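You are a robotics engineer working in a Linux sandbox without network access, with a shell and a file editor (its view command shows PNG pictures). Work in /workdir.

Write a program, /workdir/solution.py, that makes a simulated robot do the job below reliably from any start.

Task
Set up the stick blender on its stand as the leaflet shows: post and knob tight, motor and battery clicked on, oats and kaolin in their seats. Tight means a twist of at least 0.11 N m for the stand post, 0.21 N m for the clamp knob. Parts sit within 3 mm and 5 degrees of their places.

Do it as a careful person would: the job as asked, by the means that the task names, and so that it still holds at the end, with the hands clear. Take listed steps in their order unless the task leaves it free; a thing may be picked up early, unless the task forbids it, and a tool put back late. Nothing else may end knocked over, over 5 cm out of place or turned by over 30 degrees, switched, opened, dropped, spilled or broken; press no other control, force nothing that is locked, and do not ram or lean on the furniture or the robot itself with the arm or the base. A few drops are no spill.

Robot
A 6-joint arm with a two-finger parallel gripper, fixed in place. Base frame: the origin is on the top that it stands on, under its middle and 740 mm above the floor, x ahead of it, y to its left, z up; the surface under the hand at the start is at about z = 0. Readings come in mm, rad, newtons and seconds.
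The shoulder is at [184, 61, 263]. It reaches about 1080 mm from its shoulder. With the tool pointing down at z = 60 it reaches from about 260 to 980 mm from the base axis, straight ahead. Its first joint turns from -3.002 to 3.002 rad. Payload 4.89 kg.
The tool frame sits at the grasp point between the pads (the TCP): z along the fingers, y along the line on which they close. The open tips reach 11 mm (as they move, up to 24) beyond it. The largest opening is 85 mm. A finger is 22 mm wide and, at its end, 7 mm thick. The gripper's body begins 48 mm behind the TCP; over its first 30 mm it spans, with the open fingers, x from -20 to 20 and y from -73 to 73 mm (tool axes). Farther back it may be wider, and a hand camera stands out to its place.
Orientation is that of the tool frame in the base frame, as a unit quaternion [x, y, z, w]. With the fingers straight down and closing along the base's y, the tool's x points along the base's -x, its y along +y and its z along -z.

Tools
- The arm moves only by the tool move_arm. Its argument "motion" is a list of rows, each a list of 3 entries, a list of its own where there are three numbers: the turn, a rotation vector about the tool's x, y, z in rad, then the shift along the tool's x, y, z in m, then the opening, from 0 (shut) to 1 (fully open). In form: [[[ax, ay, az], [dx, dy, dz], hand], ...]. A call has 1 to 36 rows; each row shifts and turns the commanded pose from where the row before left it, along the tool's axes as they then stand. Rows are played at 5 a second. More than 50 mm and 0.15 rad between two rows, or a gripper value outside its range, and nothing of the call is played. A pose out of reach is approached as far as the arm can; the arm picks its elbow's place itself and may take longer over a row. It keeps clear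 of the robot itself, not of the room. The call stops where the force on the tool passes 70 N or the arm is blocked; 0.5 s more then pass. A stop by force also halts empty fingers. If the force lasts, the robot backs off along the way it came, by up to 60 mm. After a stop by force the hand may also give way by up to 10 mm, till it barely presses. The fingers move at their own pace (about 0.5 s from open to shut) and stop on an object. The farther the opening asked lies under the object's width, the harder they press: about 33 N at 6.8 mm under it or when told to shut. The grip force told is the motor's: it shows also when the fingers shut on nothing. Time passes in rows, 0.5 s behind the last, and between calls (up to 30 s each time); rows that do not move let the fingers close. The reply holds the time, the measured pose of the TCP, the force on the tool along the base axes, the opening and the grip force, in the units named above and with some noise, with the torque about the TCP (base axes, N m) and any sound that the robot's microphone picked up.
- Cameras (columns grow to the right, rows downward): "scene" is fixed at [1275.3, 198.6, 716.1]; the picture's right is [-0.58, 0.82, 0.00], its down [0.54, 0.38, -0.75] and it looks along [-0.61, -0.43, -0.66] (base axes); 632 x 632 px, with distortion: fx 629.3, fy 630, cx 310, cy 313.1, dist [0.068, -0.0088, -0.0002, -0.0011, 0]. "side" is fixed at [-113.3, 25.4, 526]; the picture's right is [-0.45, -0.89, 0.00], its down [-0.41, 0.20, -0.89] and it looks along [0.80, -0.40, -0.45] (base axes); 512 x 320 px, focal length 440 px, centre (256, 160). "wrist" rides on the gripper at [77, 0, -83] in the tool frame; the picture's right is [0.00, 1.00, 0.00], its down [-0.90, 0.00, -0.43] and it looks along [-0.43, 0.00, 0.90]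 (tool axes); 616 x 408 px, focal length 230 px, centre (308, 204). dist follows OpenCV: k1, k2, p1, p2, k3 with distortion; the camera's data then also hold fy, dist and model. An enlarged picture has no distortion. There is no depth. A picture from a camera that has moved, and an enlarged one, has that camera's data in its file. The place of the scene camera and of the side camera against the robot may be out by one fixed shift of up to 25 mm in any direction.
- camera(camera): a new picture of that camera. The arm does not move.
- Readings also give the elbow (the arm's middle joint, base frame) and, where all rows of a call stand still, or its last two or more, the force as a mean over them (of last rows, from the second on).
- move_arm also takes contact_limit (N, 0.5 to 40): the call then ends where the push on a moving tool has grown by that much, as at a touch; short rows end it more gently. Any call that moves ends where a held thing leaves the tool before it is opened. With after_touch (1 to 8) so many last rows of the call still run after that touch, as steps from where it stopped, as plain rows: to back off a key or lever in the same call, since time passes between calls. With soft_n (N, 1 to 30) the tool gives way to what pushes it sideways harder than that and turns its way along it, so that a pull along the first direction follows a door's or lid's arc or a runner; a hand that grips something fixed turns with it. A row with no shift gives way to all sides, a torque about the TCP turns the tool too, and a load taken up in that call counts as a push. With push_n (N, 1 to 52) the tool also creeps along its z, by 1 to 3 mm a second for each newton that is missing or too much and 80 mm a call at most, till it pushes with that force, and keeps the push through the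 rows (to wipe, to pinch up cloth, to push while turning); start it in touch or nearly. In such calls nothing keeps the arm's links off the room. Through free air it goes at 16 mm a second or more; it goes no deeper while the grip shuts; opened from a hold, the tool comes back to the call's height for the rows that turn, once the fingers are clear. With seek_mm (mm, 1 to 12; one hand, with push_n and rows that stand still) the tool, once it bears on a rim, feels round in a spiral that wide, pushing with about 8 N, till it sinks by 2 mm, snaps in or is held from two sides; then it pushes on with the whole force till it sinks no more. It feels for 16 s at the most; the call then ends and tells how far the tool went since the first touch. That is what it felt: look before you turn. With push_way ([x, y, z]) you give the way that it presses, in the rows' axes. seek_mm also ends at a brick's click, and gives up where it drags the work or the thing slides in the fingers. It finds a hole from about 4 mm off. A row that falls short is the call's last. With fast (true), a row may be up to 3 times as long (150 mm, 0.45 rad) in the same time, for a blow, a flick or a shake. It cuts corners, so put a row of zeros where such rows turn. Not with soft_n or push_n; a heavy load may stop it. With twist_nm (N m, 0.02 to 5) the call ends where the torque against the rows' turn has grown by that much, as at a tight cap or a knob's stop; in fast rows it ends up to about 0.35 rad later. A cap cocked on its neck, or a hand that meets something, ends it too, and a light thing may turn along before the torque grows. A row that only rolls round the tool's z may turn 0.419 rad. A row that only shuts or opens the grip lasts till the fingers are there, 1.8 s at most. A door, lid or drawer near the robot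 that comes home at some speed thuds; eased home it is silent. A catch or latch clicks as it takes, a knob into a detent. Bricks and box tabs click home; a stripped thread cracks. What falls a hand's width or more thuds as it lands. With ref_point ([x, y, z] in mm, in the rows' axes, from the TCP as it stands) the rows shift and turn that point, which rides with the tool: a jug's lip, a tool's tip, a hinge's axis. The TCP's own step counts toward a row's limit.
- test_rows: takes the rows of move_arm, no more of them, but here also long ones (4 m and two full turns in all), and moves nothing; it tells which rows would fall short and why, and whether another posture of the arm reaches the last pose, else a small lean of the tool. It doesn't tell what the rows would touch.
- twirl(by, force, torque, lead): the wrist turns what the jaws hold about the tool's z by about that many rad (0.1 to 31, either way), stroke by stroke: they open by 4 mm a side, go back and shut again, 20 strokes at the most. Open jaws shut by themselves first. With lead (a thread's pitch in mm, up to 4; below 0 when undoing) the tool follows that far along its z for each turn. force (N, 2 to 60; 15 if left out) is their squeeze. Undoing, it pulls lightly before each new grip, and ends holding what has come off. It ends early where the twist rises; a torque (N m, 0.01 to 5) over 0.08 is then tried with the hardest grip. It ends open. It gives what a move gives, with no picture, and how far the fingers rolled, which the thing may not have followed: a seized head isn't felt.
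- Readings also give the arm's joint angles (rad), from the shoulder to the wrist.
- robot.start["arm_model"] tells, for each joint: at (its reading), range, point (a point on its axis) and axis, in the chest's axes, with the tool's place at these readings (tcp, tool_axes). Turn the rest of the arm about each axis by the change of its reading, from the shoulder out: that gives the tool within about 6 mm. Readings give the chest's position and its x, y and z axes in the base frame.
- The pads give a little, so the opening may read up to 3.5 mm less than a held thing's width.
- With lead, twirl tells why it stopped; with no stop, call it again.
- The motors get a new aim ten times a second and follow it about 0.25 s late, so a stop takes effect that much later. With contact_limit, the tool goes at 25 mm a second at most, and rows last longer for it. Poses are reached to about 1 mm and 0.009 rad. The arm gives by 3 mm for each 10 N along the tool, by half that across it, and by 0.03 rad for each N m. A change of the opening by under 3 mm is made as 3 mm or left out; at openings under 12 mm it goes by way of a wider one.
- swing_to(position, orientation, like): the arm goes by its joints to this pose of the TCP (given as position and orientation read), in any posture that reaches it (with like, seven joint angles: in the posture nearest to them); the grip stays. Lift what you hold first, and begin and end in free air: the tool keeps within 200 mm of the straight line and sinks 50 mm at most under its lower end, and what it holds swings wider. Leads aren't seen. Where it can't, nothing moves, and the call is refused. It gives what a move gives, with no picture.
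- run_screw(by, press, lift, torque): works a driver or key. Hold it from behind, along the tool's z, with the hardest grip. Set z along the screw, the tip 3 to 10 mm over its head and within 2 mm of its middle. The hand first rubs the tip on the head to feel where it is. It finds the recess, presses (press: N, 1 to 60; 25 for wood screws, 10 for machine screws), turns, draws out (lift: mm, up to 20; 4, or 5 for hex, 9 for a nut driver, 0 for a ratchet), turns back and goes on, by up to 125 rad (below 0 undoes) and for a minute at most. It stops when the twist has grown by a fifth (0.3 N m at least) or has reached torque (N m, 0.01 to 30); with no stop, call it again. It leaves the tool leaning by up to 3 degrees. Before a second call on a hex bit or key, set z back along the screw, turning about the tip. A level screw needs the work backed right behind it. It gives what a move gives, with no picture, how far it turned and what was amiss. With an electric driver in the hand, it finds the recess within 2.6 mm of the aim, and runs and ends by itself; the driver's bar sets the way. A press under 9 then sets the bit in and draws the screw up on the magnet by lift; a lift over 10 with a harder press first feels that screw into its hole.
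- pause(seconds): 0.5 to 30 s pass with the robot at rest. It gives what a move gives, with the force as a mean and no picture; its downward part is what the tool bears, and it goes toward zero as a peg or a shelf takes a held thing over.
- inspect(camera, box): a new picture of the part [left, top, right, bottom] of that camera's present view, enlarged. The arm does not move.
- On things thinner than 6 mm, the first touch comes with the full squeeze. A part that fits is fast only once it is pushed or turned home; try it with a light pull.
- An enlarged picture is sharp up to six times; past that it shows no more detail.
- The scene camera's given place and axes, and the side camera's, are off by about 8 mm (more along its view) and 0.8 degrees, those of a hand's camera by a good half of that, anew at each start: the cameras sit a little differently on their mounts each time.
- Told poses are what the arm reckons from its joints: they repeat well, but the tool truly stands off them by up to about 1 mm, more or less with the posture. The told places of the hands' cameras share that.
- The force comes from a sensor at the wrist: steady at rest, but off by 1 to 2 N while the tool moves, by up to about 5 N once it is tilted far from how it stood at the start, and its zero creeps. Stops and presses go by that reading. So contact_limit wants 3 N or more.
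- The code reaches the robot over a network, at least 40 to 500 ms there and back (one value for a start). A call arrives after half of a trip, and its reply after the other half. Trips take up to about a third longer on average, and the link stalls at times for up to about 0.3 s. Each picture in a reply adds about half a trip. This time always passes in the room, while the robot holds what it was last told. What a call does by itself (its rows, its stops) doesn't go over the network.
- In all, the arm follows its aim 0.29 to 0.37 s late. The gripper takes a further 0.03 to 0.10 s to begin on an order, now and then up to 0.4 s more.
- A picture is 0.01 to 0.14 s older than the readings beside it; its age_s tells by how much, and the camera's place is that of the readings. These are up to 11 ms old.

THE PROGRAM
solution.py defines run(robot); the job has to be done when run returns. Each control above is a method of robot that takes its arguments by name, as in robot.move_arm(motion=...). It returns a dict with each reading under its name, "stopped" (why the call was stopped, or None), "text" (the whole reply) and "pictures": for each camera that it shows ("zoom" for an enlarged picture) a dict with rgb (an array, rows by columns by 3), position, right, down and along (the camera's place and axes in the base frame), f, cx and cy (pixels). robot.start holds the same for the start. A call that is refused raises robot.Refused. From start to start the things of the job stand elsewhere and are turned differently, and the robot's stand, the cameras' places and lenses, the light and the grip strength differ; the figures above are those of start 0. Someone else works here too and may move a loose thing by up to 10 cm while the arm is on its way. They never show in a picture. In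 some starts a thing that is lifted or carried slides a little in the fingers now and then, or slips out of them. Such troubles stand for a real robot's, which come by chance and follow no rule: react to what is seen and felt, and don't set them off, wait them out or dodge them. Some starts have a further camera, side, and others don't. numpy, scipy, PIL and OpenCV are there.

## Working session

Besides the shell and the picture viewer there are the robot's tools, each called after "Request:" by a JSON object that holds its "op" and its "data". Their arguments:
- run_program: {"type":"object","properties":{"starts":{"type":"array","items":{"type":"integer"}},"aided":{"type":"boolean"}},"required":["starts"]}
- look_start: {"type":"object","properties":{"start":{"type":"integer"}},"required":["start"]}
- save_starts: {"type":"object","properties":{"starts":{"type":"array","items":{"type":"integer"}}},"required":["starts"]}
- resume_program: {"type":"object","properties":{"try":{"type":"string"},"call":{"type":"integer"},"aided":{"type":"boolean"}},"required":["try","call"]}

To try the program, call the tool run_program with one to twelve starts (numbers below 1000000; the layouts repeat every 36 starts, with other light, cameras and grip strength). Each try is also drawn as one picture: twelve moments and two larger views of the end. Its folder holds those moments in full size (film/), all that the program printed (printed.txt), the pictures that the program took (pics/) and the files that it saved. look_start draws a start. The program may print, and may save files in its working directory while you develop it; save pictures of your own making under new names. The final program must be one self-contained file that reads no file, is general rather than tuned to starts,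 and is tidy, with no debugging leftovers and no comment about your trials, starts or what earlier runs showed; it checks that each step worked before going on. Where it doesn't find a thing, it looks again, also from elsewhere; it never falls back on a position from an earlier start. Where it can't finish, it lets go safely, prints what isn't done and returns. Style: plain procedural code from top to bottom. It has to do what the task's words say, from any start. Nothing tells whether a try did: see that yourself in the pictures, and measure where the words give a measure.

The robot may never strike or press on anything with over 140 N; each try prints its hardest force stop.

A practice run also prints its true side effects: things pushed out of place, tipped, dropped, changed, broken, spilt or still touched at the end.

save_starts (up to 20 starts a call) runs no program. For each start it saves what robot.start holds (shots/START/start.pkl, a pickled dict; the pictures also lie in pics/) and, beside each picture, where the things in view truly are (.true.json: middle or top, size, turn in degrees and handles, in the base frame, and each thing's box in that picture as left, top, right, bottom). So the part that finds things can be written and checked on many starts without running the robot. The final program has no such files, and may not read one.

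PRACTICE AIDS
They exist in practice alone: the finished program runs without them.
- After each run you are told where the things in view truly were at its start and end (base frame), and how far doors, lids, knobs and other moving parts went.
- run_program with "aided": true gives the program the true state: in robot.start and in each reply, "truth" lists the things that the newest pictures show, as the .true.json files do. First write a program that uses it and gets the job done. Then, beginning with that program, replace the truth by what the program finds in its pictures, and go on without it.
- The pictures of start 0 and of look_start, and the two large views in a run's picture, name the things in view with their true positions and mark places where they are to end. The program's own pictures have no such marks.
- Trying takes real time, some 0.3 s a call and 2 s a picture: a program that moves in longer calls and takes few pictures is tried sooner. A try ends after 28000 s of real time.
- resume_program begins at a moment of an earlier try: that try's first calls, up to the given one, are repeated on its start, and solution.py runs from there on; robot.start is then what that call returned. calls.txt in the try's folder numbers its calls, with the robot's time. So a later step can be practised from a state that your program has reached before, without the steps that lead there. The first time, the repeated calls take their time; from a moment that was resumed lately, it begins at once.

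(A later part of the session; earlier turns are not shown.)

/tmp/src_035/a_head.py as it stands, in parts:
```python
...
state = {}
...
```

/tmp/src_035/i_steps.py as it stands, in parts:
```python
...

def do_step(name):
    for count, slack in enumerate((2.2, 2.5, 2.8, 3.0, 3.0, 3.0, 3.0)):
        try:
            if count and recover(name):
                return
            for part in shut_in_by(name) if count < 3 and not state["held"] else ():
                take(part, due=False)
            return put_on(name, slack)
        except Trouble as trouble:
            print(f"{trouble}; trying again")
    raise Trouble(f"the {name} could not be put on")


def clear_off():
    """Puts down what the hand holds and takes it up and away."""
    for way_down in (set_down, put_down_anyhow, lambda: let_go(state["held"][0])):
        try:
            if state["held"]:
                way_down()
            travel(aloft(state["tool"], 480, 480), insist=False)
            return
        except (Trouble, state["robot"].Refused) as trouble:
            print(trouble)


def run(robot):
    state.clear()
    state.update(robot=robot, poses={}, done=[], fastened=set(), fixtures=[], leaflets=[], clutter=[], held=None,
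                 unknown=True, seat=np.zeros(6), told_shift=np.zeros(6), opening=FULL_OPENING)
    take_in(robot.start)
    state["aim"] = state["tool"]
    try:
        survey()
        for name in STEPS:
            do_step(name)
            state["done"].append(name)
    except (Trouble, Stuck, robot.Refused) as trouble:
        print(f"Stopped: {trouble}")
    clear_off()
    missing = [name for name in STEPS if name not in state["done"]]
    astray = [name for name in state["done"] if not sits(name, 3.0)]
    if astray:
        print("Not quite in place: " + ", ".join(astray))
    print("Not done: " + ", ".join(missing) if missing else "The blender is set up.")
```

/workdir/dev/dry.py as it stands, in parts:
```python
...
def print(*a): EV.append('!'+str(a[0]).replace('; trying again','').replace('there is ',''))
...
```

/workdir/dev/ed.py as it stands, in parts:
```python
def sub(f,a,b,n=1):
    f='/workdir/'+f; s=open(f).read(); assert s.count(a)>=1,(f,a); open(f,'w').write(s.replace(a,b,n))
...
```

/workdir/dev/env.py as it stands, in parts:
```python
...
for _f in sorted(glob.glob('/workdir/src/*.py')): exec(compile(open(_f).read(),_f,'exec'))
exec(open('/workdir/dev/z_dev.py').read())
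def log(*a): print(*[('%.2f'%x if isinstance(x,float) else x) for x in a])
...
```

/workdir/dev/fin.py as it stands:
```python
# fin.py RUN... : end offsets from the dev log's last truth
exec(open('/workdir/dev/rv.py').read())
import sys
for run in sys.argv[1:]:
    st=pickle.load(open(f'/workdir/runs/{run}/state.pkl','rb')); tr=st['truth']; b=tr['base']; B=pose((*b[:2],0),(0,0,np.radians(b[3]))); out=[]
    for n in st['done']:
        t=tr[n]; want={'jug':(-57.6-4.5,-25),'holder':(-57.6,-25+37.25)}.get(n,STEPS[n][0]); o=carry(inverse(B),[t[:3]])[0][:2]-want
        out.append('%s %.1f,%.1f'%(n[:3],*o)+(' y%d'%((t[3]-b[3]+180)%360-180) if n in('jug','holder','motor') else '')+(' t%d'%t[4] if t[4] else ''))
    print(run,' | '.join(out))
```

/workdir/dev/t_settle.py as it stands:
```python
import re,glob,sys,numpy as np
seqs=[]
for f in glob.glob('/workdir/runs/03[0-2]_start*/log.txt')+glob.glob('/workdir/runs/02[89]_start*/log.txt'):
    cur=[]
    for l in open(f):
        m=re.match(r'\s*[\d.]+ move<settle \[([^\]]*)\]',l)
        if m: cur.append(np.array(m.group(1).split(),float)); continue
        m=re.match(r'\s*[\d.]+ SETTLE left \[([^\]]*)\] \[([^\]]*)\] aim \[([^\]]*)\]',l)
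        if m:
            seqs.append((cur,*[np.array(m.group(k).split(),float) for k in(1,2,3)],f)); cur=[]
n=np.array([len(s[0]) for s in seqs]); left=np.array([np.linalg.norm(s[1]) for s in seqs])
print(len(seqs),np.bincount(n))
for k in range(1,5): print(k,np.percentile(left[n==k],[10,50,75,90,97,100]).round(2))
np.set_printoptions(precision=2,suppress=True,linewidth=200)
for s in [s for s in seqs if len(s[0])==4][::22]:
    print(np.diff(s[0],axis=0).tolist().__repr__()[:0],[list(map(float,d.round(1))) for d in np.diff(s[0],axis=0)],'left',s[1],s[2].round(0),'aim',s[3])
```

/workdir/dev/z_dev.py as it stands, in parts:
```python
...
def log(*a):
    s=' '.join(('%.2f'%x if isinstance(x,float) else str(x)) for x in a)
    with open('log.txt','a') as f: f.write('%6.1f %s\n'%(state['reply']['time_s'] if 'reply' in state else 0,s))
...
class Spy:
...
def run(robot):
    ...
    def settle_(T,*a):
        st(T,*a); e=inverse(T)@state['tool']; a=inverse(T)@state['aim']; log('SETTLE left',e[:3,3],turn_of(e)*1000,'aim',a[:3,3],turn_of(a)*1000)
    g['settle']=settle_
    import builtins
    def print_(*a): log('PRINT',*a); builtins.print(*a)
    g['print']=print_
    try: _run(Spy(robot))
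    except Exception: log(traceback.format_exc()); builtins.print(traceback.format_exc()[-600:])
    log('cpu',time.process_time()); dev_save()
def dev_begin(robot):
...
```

Request:
{"op": "run_program", "data": {"starts": [198,199,200,201,202,203,204,205,206], "aided": true}}

```text
start 198: the program ran to its end; ended at 1989 s after 780 calls; force stops 0; side effects: none; picture: runs/035_start198/film.png
truly, at the start (base frame, mm): blender stand base middle [658.0, -345.0, 15.0], turned -165.0 degrees; blending jug middle [920.0, -336.0, 60.0], turned -102.0 degrees; stand blender shaft middle [825.0, -119.0, 90.0], turned 173.0 degrees; splash lid middle [395.0, -402.0, 17.0], turned -176.0 degrees; holder arm middle [571.0, -131.0, 7.0], turned -9.0 degrees; oats dose jar middle [492.0, -172.0, 28.0], turned 176.0 degrees; kaolin dose jar middle [356.0, -525.0, 28.0], turned 109.0 degrees; stand post middle [357.0, -207.0, 13.0], turned -42.0 degrees; clamp knob middle [379.0, -124.0, 11.0], turned -119.0 degrees; blender motor middle [715.0, -169.0, 23.0], turned 172.0 degrees; battery pack middle [410.0, -301.0, 22.0], turned -91.0 degrees; letter n block middle [205.0, -248.0, 12.0], turned -90.0 degrees; letter a block middle [205.0, -183.0, 12.0], turned 180.0 degrees; letter l block middle [150.0, -248.0, 12.0], turned 0.0 degrees; letter t block middle [150.0, -183.0, 12.0], turned 180.0 degrees; lock wedge middle [95.0, -293.0, 11.0], turned 180.0 degrees
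truly, at the end (base frame, mm): blender stand base middle [659.0, -346.0, 15.0], turned -165.0 degrees; blending jug middle [714.0, -305.0, 76.0], turned -165.0 degrees; stand blender shaft middle [709.0, -307.0, 110.0], turned 159.0 degrees; splash lid middle [709.0, -307.0, 147.0], turned -147.0 degrees; holder arm middle [718.0, -342.0, 171.0], turned -166.0 degrees; oats dose jar middle [571.0, -331.0, 44.0], turned -168.0 degrees; kaolin dose jar middle [592.0, -410.0, 44.0], turned 125.0 degrees; stand post middle [730.0, -389.0, 104.0], turned 126.0 degrees; clamp knob middle [730.0, -389.0, 189.0], turned -164.0 degrees; blender motor middle [709.0, -307.0, 244.0], turned -165.0 degrees; battery pack middle [709.0, -307.0, 313.0], turned -61.0 degrees
truly, parts that move: light switch rocker turns from -7 (shut) to 7 (open) degrees: 7 at the start, 7 to 7 on the way, 7 at the end
the post has left the fingers; trying again
the post has left the fingers; trying again
the post has left the fingers; trying again
FORCED reseat shaft; trying again
FORCED reseat lid; trying again
FORCED reseat holder; trying again
FORCED reseat oats; trying again
FORCED reseat kaolin; trying again
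the kaolin has left the fingers; trying again
The blender is set up.

start 199: the program ran to its end; ended at 1537 s after 655 calls; force stops 0; side effects: none; picture: runs/035_start199/film.png
truly, at the start (base frame, mm): blender stand base middle [689.0, -283.0, 15.0], turned 77.0 degrees; blending jug middle [976.0, -279.0, 60.0], turned -84.0 degrees; stand blender shaft middle [868.0, -276.0, 90.0], turned 179.0 degrees; splash lid middle [395.0, -381.0, 17.0], turned -144.0 degrees; holder arm middle [483.0, -253.0, 7.0], turned 90.0 degrees; oats dose jar middle [260.0, -261.0, 28.0], turned 155.0 degrees; kaolin dose jar middle [360.0, -254.0, 28.0], turned -87.0 degrees; stand post middle [587.0, -43.0, 13.0], turned 127.0 degrees; clamp knob middle [452.0, -171.0, 11.0], turned -52.0 degrees; blender motor middle [737.0, -76.0, 23.0], turned -142.0 degrees; battery pack middle [417.0, -83.0, 22.0], turned -173.0 degrees
truly, at the end (base frame, mm): blender stand base middle [689.0, -283.0, 15.0], turned 77.0 degrees; blending jug middle [700.0, -350.0, 76.0], turned 78.0 degrees; stand blender shaft middle [701.0, -344.0, 110.0], turned 166.0 degrees; splash lid middle [701.0, -345.0, 147.0], turned -126.0 degrees; holder arm middle [664.0, -336.0, 171.0], turned 77.0 degrees; oats dose jar middle [743.0, -213.0, 44.0], turned -110.0 degrees; kaolin dose jar middle [663.0, -195.0, 44.0], turned -73.0 degrees; stand post middle [618.0, -325.0, 104.0], turned -58.0 degrees; clamp knob middle [618.0, -325.0, 189.0], turned -49.0 degrees; blender motor middle [700.0, -344.0, 244.0], turned 77.0 degrees; battery pack middle [700.0, -344.0, 313.0], turned 144.0 degrees
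truly, parts that move: light switch rocker turns from -7 (shut) to 7 (open) degrees: 7 at the start, 7 to 7 on the way, 7 at the end
FORCED reseat shaft; trying again
FORCED reseat lid; trying again
FORCED reseat holder; trying again
the motor has left the fingers; trying again
FORCED reseat oats; trying again
The blender is set up.

start 200: the program ran to its end; ended at 1752 s after 686 calls; force stops 0; side effects: none; picture: runs/035_start200/film.png
truly, at the start (base frame, mm): blender stand base middle [700.0, -233.0, 15.0], turned 122.0 degrees; blending jug middle [1019.0, -413.0, 60.0], turned -116.0 degrees; stand blender shaft middle [952.0, -222.0, 90.0], turned -176.0 degrees; splash lid middle [483.0, -421.0, 17.0], turned 179.0 degrees; holder arm middle [471.0, -283.0, 7.0], turned 80.0 degrees; oats dose jar middle [364.0, -428.0, 28.0], turned -125.0 degrees; kaolin dose jar middle [447.0, -144.0, 28.0], turned 11.0 degrees; stand post middle [596.0, -416.0, 88.0], turned 170.0 degrees; clamp knob middle [523.0, -138.0, 11.0], turned -21.0 degrees; blender motor middle [763.0, -454.0, 23.0], turned -28.0 degrees; battery pack middle [357.0, -238.0, 22.0], turned -93.0 degrees; letter n block middle [255.0, -248.0, 12.0], turned -90.0 degrees; letter a block middle [255.0, -183.0, 12.0], turned 180.0 degrees; letter l block middle [200.0, -248.0, 12.0], turned 0.0 degrees; letter t block middle [200.0, -183.0, 12.0], turned 180.0 degrees; lock wedge middle [145.0, -293.0, 11.0], turned 180.0 degrees
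truly, at the end (base frame, mm): blender stand base middle [699.0, -233.0, 15.0], turned 121.0 degrees; blending jug middle [754.0, -273.0, 76.0], turned 122.0 degrees; stand blender shaft middle [751.0, -269.0, 110.0], turned 174.0 degrees; splash lid middle [752.0, -269.0, 147.0], turned -152.0 degrees; holder arm middle [719.0, -288.0, 171.0], turned 122.0 degrees; oats dose jar middle [688.0, -145.0, 44.0], turned -52.0 degrees; kaolin dose jar middle [618.0, -188.0, 44.0], turned 27.0 degrees; stand post middle [678.0, -313.0, 104.0], turned 171.0 degrees; clamp knob middle [678.0, -313.0, 189.0], turned 11.0 degrees; blender motor middle [751.0, -269.0, 244.0], turned 122.0 degrees; battery pack middle [751.0, -269.0, 313.0], turned -107.0 degrees
truly, parts that move: light switch rocker turns from -7 (shut) to 7 (open) degrees: 7 at the start, 7 to 7 on the way, 7 at the end; door lever turns from 0 (shut) to 40 (open) degrees: -0 at the start, -0 to -0 on the way, -0 at the end
FORCED reseat jug; trying again
FORCED reseat shaft; trying again
FORCED reseat lid; trying again
FORCED reseat holder; trying again
FORCED reseat oats; trying again
The blender is set up.

start 201: the program ran to its end; ended at 1711 s after 679 calls; force stops 0; side effects: none; picture: runs/035_start201/film.png
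truly, at the start (base frame, mm): blender stand base middle [580.0, -346.0, 15.0], turned 175.0 degrees; blending jug middle [927.0, -382.0, 60.0], turned 112.0 degrees; stand blender shaft middle [824.0, -213.0, 90.0], turned 148.0 degrees; splash lid middle [367.0, -411.0, 17.0], turned -171.0 degrees; holder arm middle [485.0, -157.0, 7.0], turned -1.0 degrees; oats dose jar middle [267.0, -528.0, 28.0], turned -22.0 degrees; kaolin dose jar middle [326.0, -278.0, 28.0], turned -120.0 degrees; stand post middle [669.0, -172.0, 13.0], turned -29.0 degrees; clamp knob middle [358.0, -121.0, 11.0], turned -113.0 degrees; blender motor middle [781.0, -347.0, 23.0], turned -148.0 degrees; battery pack middle [248.0, -361.0, 22.0], turned -86.0 degrees; letter n block middle [155.0, -248.0, 12.0], turned -90.0 degrees; blender stand leaflet middle [605.0, -592.0, 133.0], turned 180.0 degrees; letter l block middle [100.0, -248.0, 12.0], turned 0.0 degrees; soap stamp leaflet middle [-15.0, -517.0, 133.0], turned 180.0 degrees; letter a block middle [155.0, -183.0, 12.0], turned 180.0 degrees
truly, at the end (base frame, mm): blender stand base middle [580.0, -346.0, 15.0], turned 175.0 degrees; blending jug middle [645.0, -326.0, 76.0], turned 175.0 degrees; stand blender shaft middle [640.0, -326.0, 110.0], turned 144.0 degrees; splash lid middle [640.0, -326.0, 147.0], turned -146.0 degrees; holder arm middle [637.0, -363.0, 171.0], turned 175.0 degrees; oats dose jar middle [502.0, -304.0, 44.0], turned 78.0 degrees; kaolin dose jar middle [496.0, -386.0, 44.0], turned -140.0 degrees; stand post middle [632.0, -411.0, 104.0], turned 101.0 degrees; clamp knob middle [632.0, -411.0, 189.0], turned -162.0 degrees; blender motor middle [640.0, -326.0, 244.0], turned 176.0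 degrees; battery pack middle [640.0, -326.0, 313.0], turned -46.0 degrees
truly, parts that move: light switch rocker turns from -7 (shut) to 7 (open) degrees: 7 at the start, 7 to 7 on the way, 7 at the end
FORCED reseat jug; trying again
FORCED reseat shaft; trying again
FORCED reseat lid; trying again
FORCED reseat holder; trying again
FORCED reseat oats; trying again
The blender is set up.

start 202: the program ran to its end; ended at 1547 s after 658 calls; force stops 0; side effects: none; picture: runs/035_start202/film.png
truly, at the start (base frame, mm): blender stand base middle [776.0, -267.0, 15.0], turned -172.0 degrees; blending jug middle [1002.0, -307.0, 60.0], turned 96.0 degrees; stand blender shaft middle [958.0, -142.0, 90.0], turned 163.0 degrees; splash lid middle [546.0, -361.0, 17.0], turned 96.0 degrees; holder arm middle [723.0, -95.0, 7.0], turned -76.0 degrees; oats dose jar middle [404.0, -373.0, 28.0], turned -125.0 degrees; kaolin dose jar middle [560.0, -109.0, 28.0], turned 68.0 degrees; stand post middle [426.0, -182.0, 13.0], turned 6.0 degrees; clamp knob middle [554.0, -223.0, 11.0], turned -78.0 degrees; blender motor middle [1019.0, -48.0, 23.0], turned -11.0 degrees; battery pack middle [296.0, -289.0, 22.0], turned -35.0 degrees; soap stamp leaflet middle [135.0, -467.0, 133.0], turned 180.0 degrees; lock wedge middle [195.0, -243.0, 11.0], turned 180.0 degrees; letter n block middle [305.0, -198.0, 12.0], turned -90.0 degrees; letter l block middle [250.0, -198.0, 12.0], turned 0.0 degrees; letter a block middle [305.0, -133.0, 12.0], turned 180.0 degrees
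truly, at the end (base frame, mm): blender stand base middle [777.0, -267.0, 15.0], turned -172.0 degrees; blending jug middle [835.0, -233.0, 76.0], turned -173.0 degrees; stand blender shaft middle [831.0, -235.0, 110.0], turned 156.0 degrees; splash lid middle [831.0, -235.0, 147.0], turned 134.0 degrees; holder arm middle [836.0, -271.0, 171.0], turned -173.0 degrees; oats dose jar middle [692.0, -242.0, 44.0], turned -132.0 degrees; kaolin dose jar middle [703.0, -323.0, 44.0], turned 46.0 degrees; stand post middle [842.0, -319.0, 104.0], turned 68.0 degrees; clamp knob middle [842.0, -319.0, 189.0], turned -116.0 degrees; blender motor middle [831.0, -235.0, 244.0], turned -171.0 degrees; battery pack middle [831.0, -235.0, 313.0], turned -87.0 degrees
truly, parts that move: light switch rocker turns from -7 (shut) to 7 (open) degrees: 7 at the start, 7 to 7 on the way, 7 at the end
FORCED reseat shaft; trying again
FORCED reseat lid; trying again
FORCED reseat holder; trying again
FORCED reseat kaolin; trying again
The blender is set up.

start 203: the program ran to its end; ended at 1662 s after 652 calls; force stops 0; side effects: none; picture: runs/035_start203/film.png
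truly, at the start (base frame, mm): blender stand base middle [751.0, -307.0, 15.0], turned -11.0 degrees; blending jug middle [988.0, -469.0, 60.0], turned 73.0 degrees; stand blender shaft middle [951.0, -216.0, 90.0], turned 171.0 degrees; splash lid middle [519.0, -404.0, 17.0], turned -177.0 degrees; holder arm middle [476.0, -282.0, 7.0], turned 80.0 degrees; oats dose jar middle [405.0, -125.0, 28.0], turned -89.0 degrees; kaolin dose jar middle [299.0, -364.0, 28.0], turned -1.0 degrees; stand post middle [591.0, -304.0, 13.0], turned -4.0 degrees; clamp knob middle [595.0, -151.0, 11.0], turned -170.0 degrees; blender motor middle [901.0, -95.0, 23.0], turned -65.0 degrees; battery pack middle [366.0, -252.0, 22.0], turned 90.0 degrees; letter a block middle [305.0, -183.0, 12.0], turned 180.0 degrees; letter n block middle [305.0, -248.0, 12.0], turned -90.0 degrees; letter t block middle [250.0, -183.0, 12.0], turned 180.0 degrees; letter l block middle [250.0, -248.0, 12.0], turned 0.0 degrees
truly, at the end (base frame, mm): blender stand base middle [751.0, -306.0, 15.0], turned -11.0 degrees; blending jug middle [685.0, -319.0, 76.0], turned -11.0 degrees; stand blender shaft middle [691.0, -320.0, 110.0], turned 145.0 degrees; splash lid middle [690.0, -321.0, 147.0], turned -158.0 degrees; holder arm middle [697.0, -283.0, 171.0], turned -10.0 degrees; oats dose jar middle [824.0, -357.0, 44.0], turned -130.0 degrees; kaolin dose jar middle [839.0, -277.0, 44.0], turned 63.0 degrees; stand post middle [706.0, -236.0, 104.0], turned -145.0 degrees; clamp knob middle [706.0, -236.0, 189.0], turned 135.0 degrees; blender motor middle [691.0, -320.0, 244.0], turned -11.0 degrees; battery pack middle [691.0, -320.0, 313.0], turned 93.0 degrees
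FORCED reseat shaft; trying again
FORCED reseat lid; trying again
FORCED reseat holder; trying again
FORCED reseat kaolin; trying again
The blender is set up.

start 204: the program ran to its end; ended at 1640 s after 673 calls; force stops 0; side effects: none; picture: runs/035_start204/film.png
truly, at the start (base frame, mm): blender stand base middle [696.0, -289.0, 15.0], turned 17.0 degrees; blending jug middle [952.0, -324.0, 60.0], turned -7.0 degrees; stand blender shaft middle [931.0, -147.0, 90.0], turned -179.0 degrees; splash lid middle [477.0, -349.0, 17.0], turned -174.0 degrees; holder arm middle [512.0, -195.0, 7.0], turned -4.0 degrees; oats dose jar middle [311.0, -211.0, 28.0], turned 168.0 degrees; kaolin dose jar middle [377.0, -80.0, 28.0], turned 150.0 degrees; stand post middle [574.0, 6.0, 13.0], turned -80.0 degrees; clamp knob middle [660.0, -46.0, 11.0], turned -46.0 degrees; blender motor middle [789.0, -42.0, 23.0], turned -52.0 degrees; battery pack middle [363.0, -373.0, 22.0], turned -73.0 degrees; letter a block middle [255.0, -133.0, 12.0], turned 180.0 degrees
truly, at the end (base frame, mm): blender stand base middle [696.0, -289.0, 15.0], turned 17.0 degrees; blending jug middle [644.0, -332.0, 76.0], turned 18.0 degrees; stand blender shaft middle [649.0, -330.0, 110.0], turned 150.0 degrees; splash lid middle [649.0, -331.0, 147.0], turned -169.0 degrees; holder arm middle [638.0, -295.0, 171.0], turned 18.0 degrees; oats dose jar middle [783.0, -300.0, 44.0], turned -85.0 degrees; kaolin dose jar middle [759.0, -222.0, 44.0], turned -114.0 degrees; stand post middle [623.0, -249.0, 104.0], turned -57.0 degrees; clamp knob middle [623.0, -249.0, 189.0], turned -99.0 degrees; blender motor middle [649.0, -330.0, 244.0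], turned 18.0 degrees; battery pack middle [649.0, -330.0, 313.0], turned -11.0 degrees
truly, parts that move: light switch rocker turns from -7 (shut) to 7 (open) degrees: 7 at the start, 7 to 7 on the way, 7 at the end
FORCED reseat jug; trying again
FORCED reseat shaft; trying again
FORCED reseat lid; trying again
FORCED reseat holder; trying again
FORCED reseat oats; trying again
The blender is set up.

start 205: the program ran to its end; ended at 1703 s after 719 calls; force stops 0; side effects: none; picture: runs/035_start205/film.png
truly, at the start (base frame, mm): blender stand base middle [722.0, -67.0, 15.0], turned 149.0 degrees; blending jug middle [1007.0, -322.0, 60.0], turned 95.0 degrees; stand blender shaft middle [949.0, -172.0, 90.0], turned -177.0 degrees; splash lid middle [704.0, -292.0, 17.0], turned 98.0 degrees; holder arm middle [508.0, -268.0, 7.0], turned 99.0 degrees; oats dose jar middle [281.0, -285.0, 28.0], turned -68.0 degrees; kaolin dose jar middle [465.0, -186.0, 28.0], turned 179.0 degrees; stand post middle [639.0, -411.0, 13.0], turned 5.0 degrees; clamp knob middle [593.0, -351.0, 11.0], turned 95.0 degrees; blender motor middle [1044.0, -64.0, 23.0], turned 46.0 degrees; battery pack middle [416.0, -101.0, 22.0], turned 93.0 degrees; soap stamp leaflet middle [135.0, -467.0, 133.0], turned 180.0 degrees; letter n block middle [305.0, -198.0, 12.0], turned -90.0 degrees; letter l block middle [250.0, -198.0, 12.0], turned 0.0 degrees; lock wedge middle [195.0, -243.0, 11.0], turned 180.0 degrees; letter a block middle [305.0, -133.0, 12.0], turned 180.0 degrees
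truly, at the end (base frame, mm): blender stand base middle [722.0, -67.0, 15.0], turned 149.0 degrees; blending jug middle [790.0, -78.0, 76.0], turned 149.0 degrees; stand blender shaft middle [784.0, -75.0, 110.0], turned -178.0 degrees; splash lid middle [785.0, -76.0, 147.0], turned 147.0 degrees; holder arm middle [764.0, -107.0, 171.0], turned 149.0 degrees; oats dose jar middle [672.0, 5.0, 44.0], turned 96.0 degrees; kaolin dose jar middle [629.0, -65.0, 44.0], turned -121.0 degrees; stand post middle [740.0, -148.0, 104.0], turned 135.0 degrees; clamp knob middle [740.0, -148.0, 189.0], turned 153.0 degrees; blender motor middle [784.0, -75.0, 244.0], turned 149.0 degrees; battery pack middle [784.0, -75.0, 313.0], turned 62.0 degrees
truly, parts that move: light switch rocker turns from -7 (shut) to 7 (open) degrees: 7 at the start, 7 to 7 on the way, 7 at the end
FORCED reseat jug; trying again
FORCED reseat shaft; trying again
FORCED reseat lid; trying again
FORCED reseat holder; trying again
the motor has left the fingers; trying again
FORCED reseat kaolin; trying again
The blender is set up.

start 206: the program ran to its end; ended at 1565 s after 704 calls; force stops 0; side effects: none; picture: runs/035_start206/film.png
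truly, at the start (base frame, mm): blender stand base middle [642.0, -302.0, 15.0], turned 179.0 degrees; blending jug middle [894.0, -382.0, 60.0], turned 89.0 degrees; stand blender shaft middle [873.0, -222.0, 90.0], turned -177.0 degrees; splash lid middle [346.0, -498.0, 17.0], turned 42.0 degrees; holder arm middle [556.0, -60.0, 7.0], turned -133.0 degrees; oats dose jar middle [345.0, -144.0, 28.0], turned 61.0 degrees; kaolin dose jar middle [392.0, -241.0, 28.0], turned 4.0 degrees; stand post middle [558.0, -448.0, 13.0], turned -167.0 degrees; clamp knob middle [709.0, -151.0, 11.0], turned -30.0 degrees; blender motor middle [866.0, -112.0, 23.0], turned -67.0 degrees; battery pack middle [280.0, -254.0, 22.0], turned 16.0 degrees; letter n block middle [205.0, -248.0, 12.0], turned -90.0 degrees; letter a block middle [205.0, -183.0, 12.0], turned 180.0 degrees; letter l block middle [150.0, -248.0, 12.0], turned 0.0 degrees; letter t block middle [150.0, -183.0, 12.0], turned 180.0 degrees; lock wedge middle [95.0, -293.0, 11.0], turned 180.0 degrees
truly, at the end (base frame, mm): blender stand base middle [642.0, -302.0, 15.0], turned 179.0 degrees; blending jug middle [706.0, -277.0, 76.0], turned 179.0 degrees; stand blender shaft middle [701.0, -278.0, 110.0], turned -177.0 degrees; splash lid middle [701.0, -278.0, 147.0], turned 167.0 degrees; holder arm middle [700.0, -315.0, 171.0], turned 179.0 degrees; oats dose jar middle [562.0, -265.0, 44.0], turned -75.0 degrees; kaolin dose jar middle [561.0, -347.0, 44.0], turned -13.0 degrees; stand post middle [699.0, -363.0, 104.0], turned -17.0 degrees; clamp knob middle [699.0, -363.0, 189.0], turned -64.0 degrees; blender motor middle [701.0, -278.0, 244.0], turned 179.0 degrees; battery pack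 middle [701.0, -278.0, 313.0], turned 15.0 degrees
FORCED reseat jug; trying again
FORCED reseat shaft; trying again
FORCED reseat lid; trying again
FORCED reseat holder; trying again
FORCED reseat oats; trying again
FORCED reseat kaolin; trying again
The blender is set up.
```

```bash
cd /workdir; python3 dev/fin.py $(for s in 198 199 200 201 202 203 204 205 206; do echo 035_start$s; done); grep -hE "TIGHT.*False" runs/035_start*/log.txt | cut -c1-40 | wc -l; sed -i "s/runs\/03\[0-2\]_start/runs\/035_start/; s/+glob.glob('\/workdir\/runs\/02\[89\]_start\*\/log.txt')//" dev/t_settle.py; python3 dev/t_settle.py | head -5; grep -H "HIGH" runs/035_start*/log.txt | awk '{n[$4]++; s[$4]+=$5; if(!($4 in mx)||$5>mx[$4])mx[$4]=$5} END{for(k in n) print k,n[k],s[k]/n[k],mx[k]}'
```

```text
035_start198 pos 0.1,-0.1 | jug -1.6,-0.4 y0 | sha -0.8,0.3 | lid -0.8,0.3 | hol -0.4,-0.8 y-1 | kno 0.1,-0.1 | mot -0.8,0.3 y0 | bat -0.8,0.3 | oat 0.5,-1.3 | kao 0.7,-1.6
035_start199 pos 0.7,-0.3 | jug -0.7,-0.8 y1 | sha 0.9,-0.4 | lid -0.1,-0.6 | hol 0.3,0.2 y0 | kno 0.7,-0.3 | mot 0.6,0.6 y0 | bat 0.6,0.6 | oat -0.2,-0.9 | kao -0.7,-1.0
035_start200 pos -0.2,-0.8 | jug -0.5,-1.5 y1 | sha -0.0,-1.0 | lid -0.6,-1.9 | hol 0.2,-1.1 y1 | kno -0.2,-0.8 | mot -0.0,-1.0 y1 | bat -0.0,-1.0 | oat 0.5,0.1 | kao -0.3,0.2
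035_start201 pos 0.1,0.2 | jug -0.9,-0.6 y0 | sha -0.4,-0.2 | lid -0.4,-0.2 | hol -0.7,-0.3 y0 | kno 0.1,0.2 | mot -0.4,-0.2 y1 | bat -0.4,-0.2 | oat 0.8,1.0 | kao -0.4,1.1
035_start202 pos 0.5,0.5 | jug -0.1,-0.6 y-1 | sha -0.3,0.8 | lid -0.3,0.8 | hol -0.3,-0.1 y-1 | kno 0.5,0.5 | mot -0.3,0.8 y1 | bat -0.3,0.8 | oat 0.1,-0.6 | kao 0.5,-0.9
035_start203 pos 0.1,0.1 | jug -0.2,-0.4 y0 | sha 1.4,-0.2 | lid 0.6,-1.4 | hol 0.2,0.0 y1 | kno 0.1,0.1 | mot 1.4,-0.2 y0 | bat 1.4,-0.2 | oat 0.8,-0.1 | kao 0.2,-0.8
035_start204 pos -0.5,-0.4 | jug -0.2,-0.9 y1 | sha 0.7,-0.5 | lid 0.4,-1.4 | hol 0.4,-1.0 y1 | kno -0.5,-0.4 | mot 0.7,-0.5 y1 | bat 0.7,-0.5 | oat -0.6,0.0 | kao -0.8,-0.4
035_start205 pos 0.5,0.2 | jug -1.9,-0.6 y0 | sha 0.3,-0.1 | lid -1.0,0.3 | hol 1.0,0.4 y0 | kno 0.5,0.2 | mot 0.3,-0.1 y0 | bat 0.3,-0.1 | oat -0.7,0.0 | kao 0.1,0.1
035_start206 pos -0.5,-0.0 | jug -1.5,-1.1 y0 | sha -1.0,-0.0 | lid -1.0,-0.0 | hol -0.6,-0.3 y0 | kno -0.5,-0.0 | mot -1.0,-0.0 y0 | bat -1.0,-0.0 | oat 0.0,0.4 | kao -0.4,0.3
1
367 [  0  75  67  56 169]
1 [0.23 0.41 0.49 0.56 0.69 1.24]
2 [0.28 0.46 0.53 0.65 0.76 0.91]
3 [0.25 0.43 0.54 0.67 0.87 0.93]
4 [0.47 0.65 0.79 1.   1.32 2.3 ]
7.32 1 0 
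1.48 1 0 
6.65 1 0 
2.16 1 0 
7.60 1 0 
0.11 1 0 
7.70 1 0 
6.67 1 0 
0.30 1 0 
6.94 1 0 
0.31 1 0 
1.69 1 0 
0.13 1 0 
6.77 1 0 
0.04 2 0 
shaft 18 0.656111 1.87
0.32 1 0 
1.03 1 0 
lid 16 0.5875 0.93
0.05 1 0 
0.33 1 0 
-0.00 1 0 
0.24 2 0 
0.42 3 0 
7.56 1 0 
0.16 2 0 
0.34 2 0 
1.99 1 0 
0.26 3 0 
0.54 1 0 
7.00 1 0 
0.18 1 0 
6.60 1 0 
0.27 1 0 
0.36 2 0 
2.20 1 0 
0.37 1 0 
0.19 1 0 
-0.22 1 0 
7.10 1 0 
knob 4 6.715 7.37
holder 16 2.68625 9.96
7.68 1 0 
jug 15 0.296667 0.73
-0.05 1 0 
0.65 1 0 
0.56 1 0 
0.47 1 0 
2.21 1 0 
0.29 2 0 
0.57 1 0 
2.04 2 0 
0.48 1 0 
-0.06 1 0 
0.39 1 0 
6.54 1 0 
post 17 1.61235 3.66
6.73 1 0 
0.67 1 0 
2.05 2 0 
0.58 1 0 
0.49 1 0 
```

View /workdir/runs/035_start198/film.png

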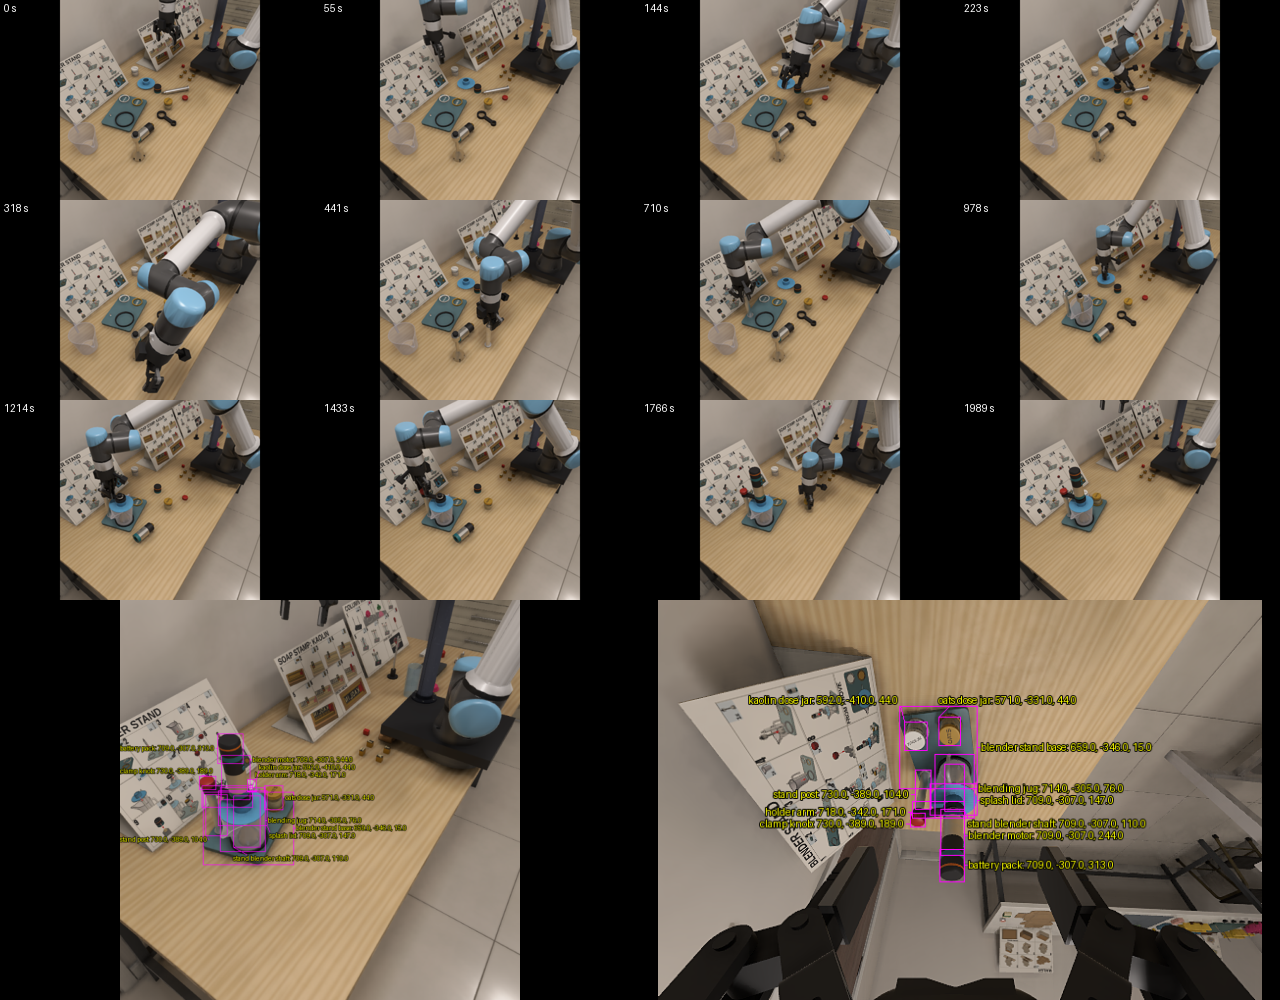

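```bash
cd /workdir && python3 - <<'EOF'
exec(open('/workdir/dev/ed.py').read())
I='src/i_steps.py'
sub(I,'''    except (Trouble, Stuck, robot.Refused) as trouble:
        print(f"Stopped: {trouble}")''','''    except Exception as trouble:  # Whatever has gone wrong, the hand still has to let go and clear off.
        print(f"Stopped: {trouble}")''')
sub(I,'''        except (Trouble, state["robot"].Refused) as trouble:
            print(trouble)''','''        except Exception as trouble:
            print(f"While clearing off: {trouble}")''')
sub(I,'''def do_step(name):
''','''def do_step(name):
    """Does one step of the leaflet, and tries again after a mishap."""
''')
sub('dev/z_dev.py',"log('cpu',time.process_time())","import resource; log('cpu',time.process_time(),'rss',resource.getrusage(0).ru_maxrss//1024)")
sub('dev/z_dev.py',"def print_(*a): log('PRINT',*a); builtins.print(*a)","""def print_(*a):
        log('PRINT',*a); builtins.print(*a)
        if str(a[0]).startswith(('Stopped','While')): log(traceback.format_exc())""")
EOF
dev/build.sh z_dev.py; tail -45 src/i_steps.py
```

```text
def do_step(name):
    """Does one step of the leaflet, and tries again after a mishap."""
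    for count, slack in enumerate((2.2, 2.5, 2.8, 3.0, 3.0, 3.0, 3.0)):
        try:
            if count and recover(name):
                return
            for part in shut_in_by(name) if count < 3 and not state["held"] else ():
                take(part, due=False)
            return put_on(name, slack)
        except Trouble as trouble:
            print(f"{trouble}; trying again")
    raise Trouble(f"the {name} could not be put on")


def clear_off():
    """Puts down what the hand holds and takes it up and away."""
    for way_down in (set_down, put_down_anyhow, lambda: let_go(state["held"][0])):
        try:
            if state["held"]:
                way_down()
            travel(aloft(state["tool"], 480, 480), insist=False)
            return
        except Exception as trouble:
            print(f"While clearing off: {trouble}")


def run(robot):
    state.clear()
    state.update(robot=robot, poses={}, done=[], fastened=set(), fixtures=[], leaflets=[], clutter=[], held=None,
                 unknown=True, seat=np.zeros(6), told_shift=np.zeros(6), opening=FULL_OPENING)
    take_in(robot.start)
    state["aim"] = state["tool"]
    try:
        survey()
        for name in STEPS:
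            do_step(name)
            state["done"].append(name)
    except Exception as trouble:  # Whatever has gone wrong, the hand still has to let go and clear off.
        print(f"Stopped: {trouble}")
    clear_off()
    missing = [name for name in STEPS if name not in state["done"]]
    astray = [name for name in state["done"] if not sits(name, 3.0)]
    if astray:
        print("Not quite in place: " + ", ".join(astray))
    print("Not done: " + ", ".join(missing) if missing else "The blender is set up.")
```

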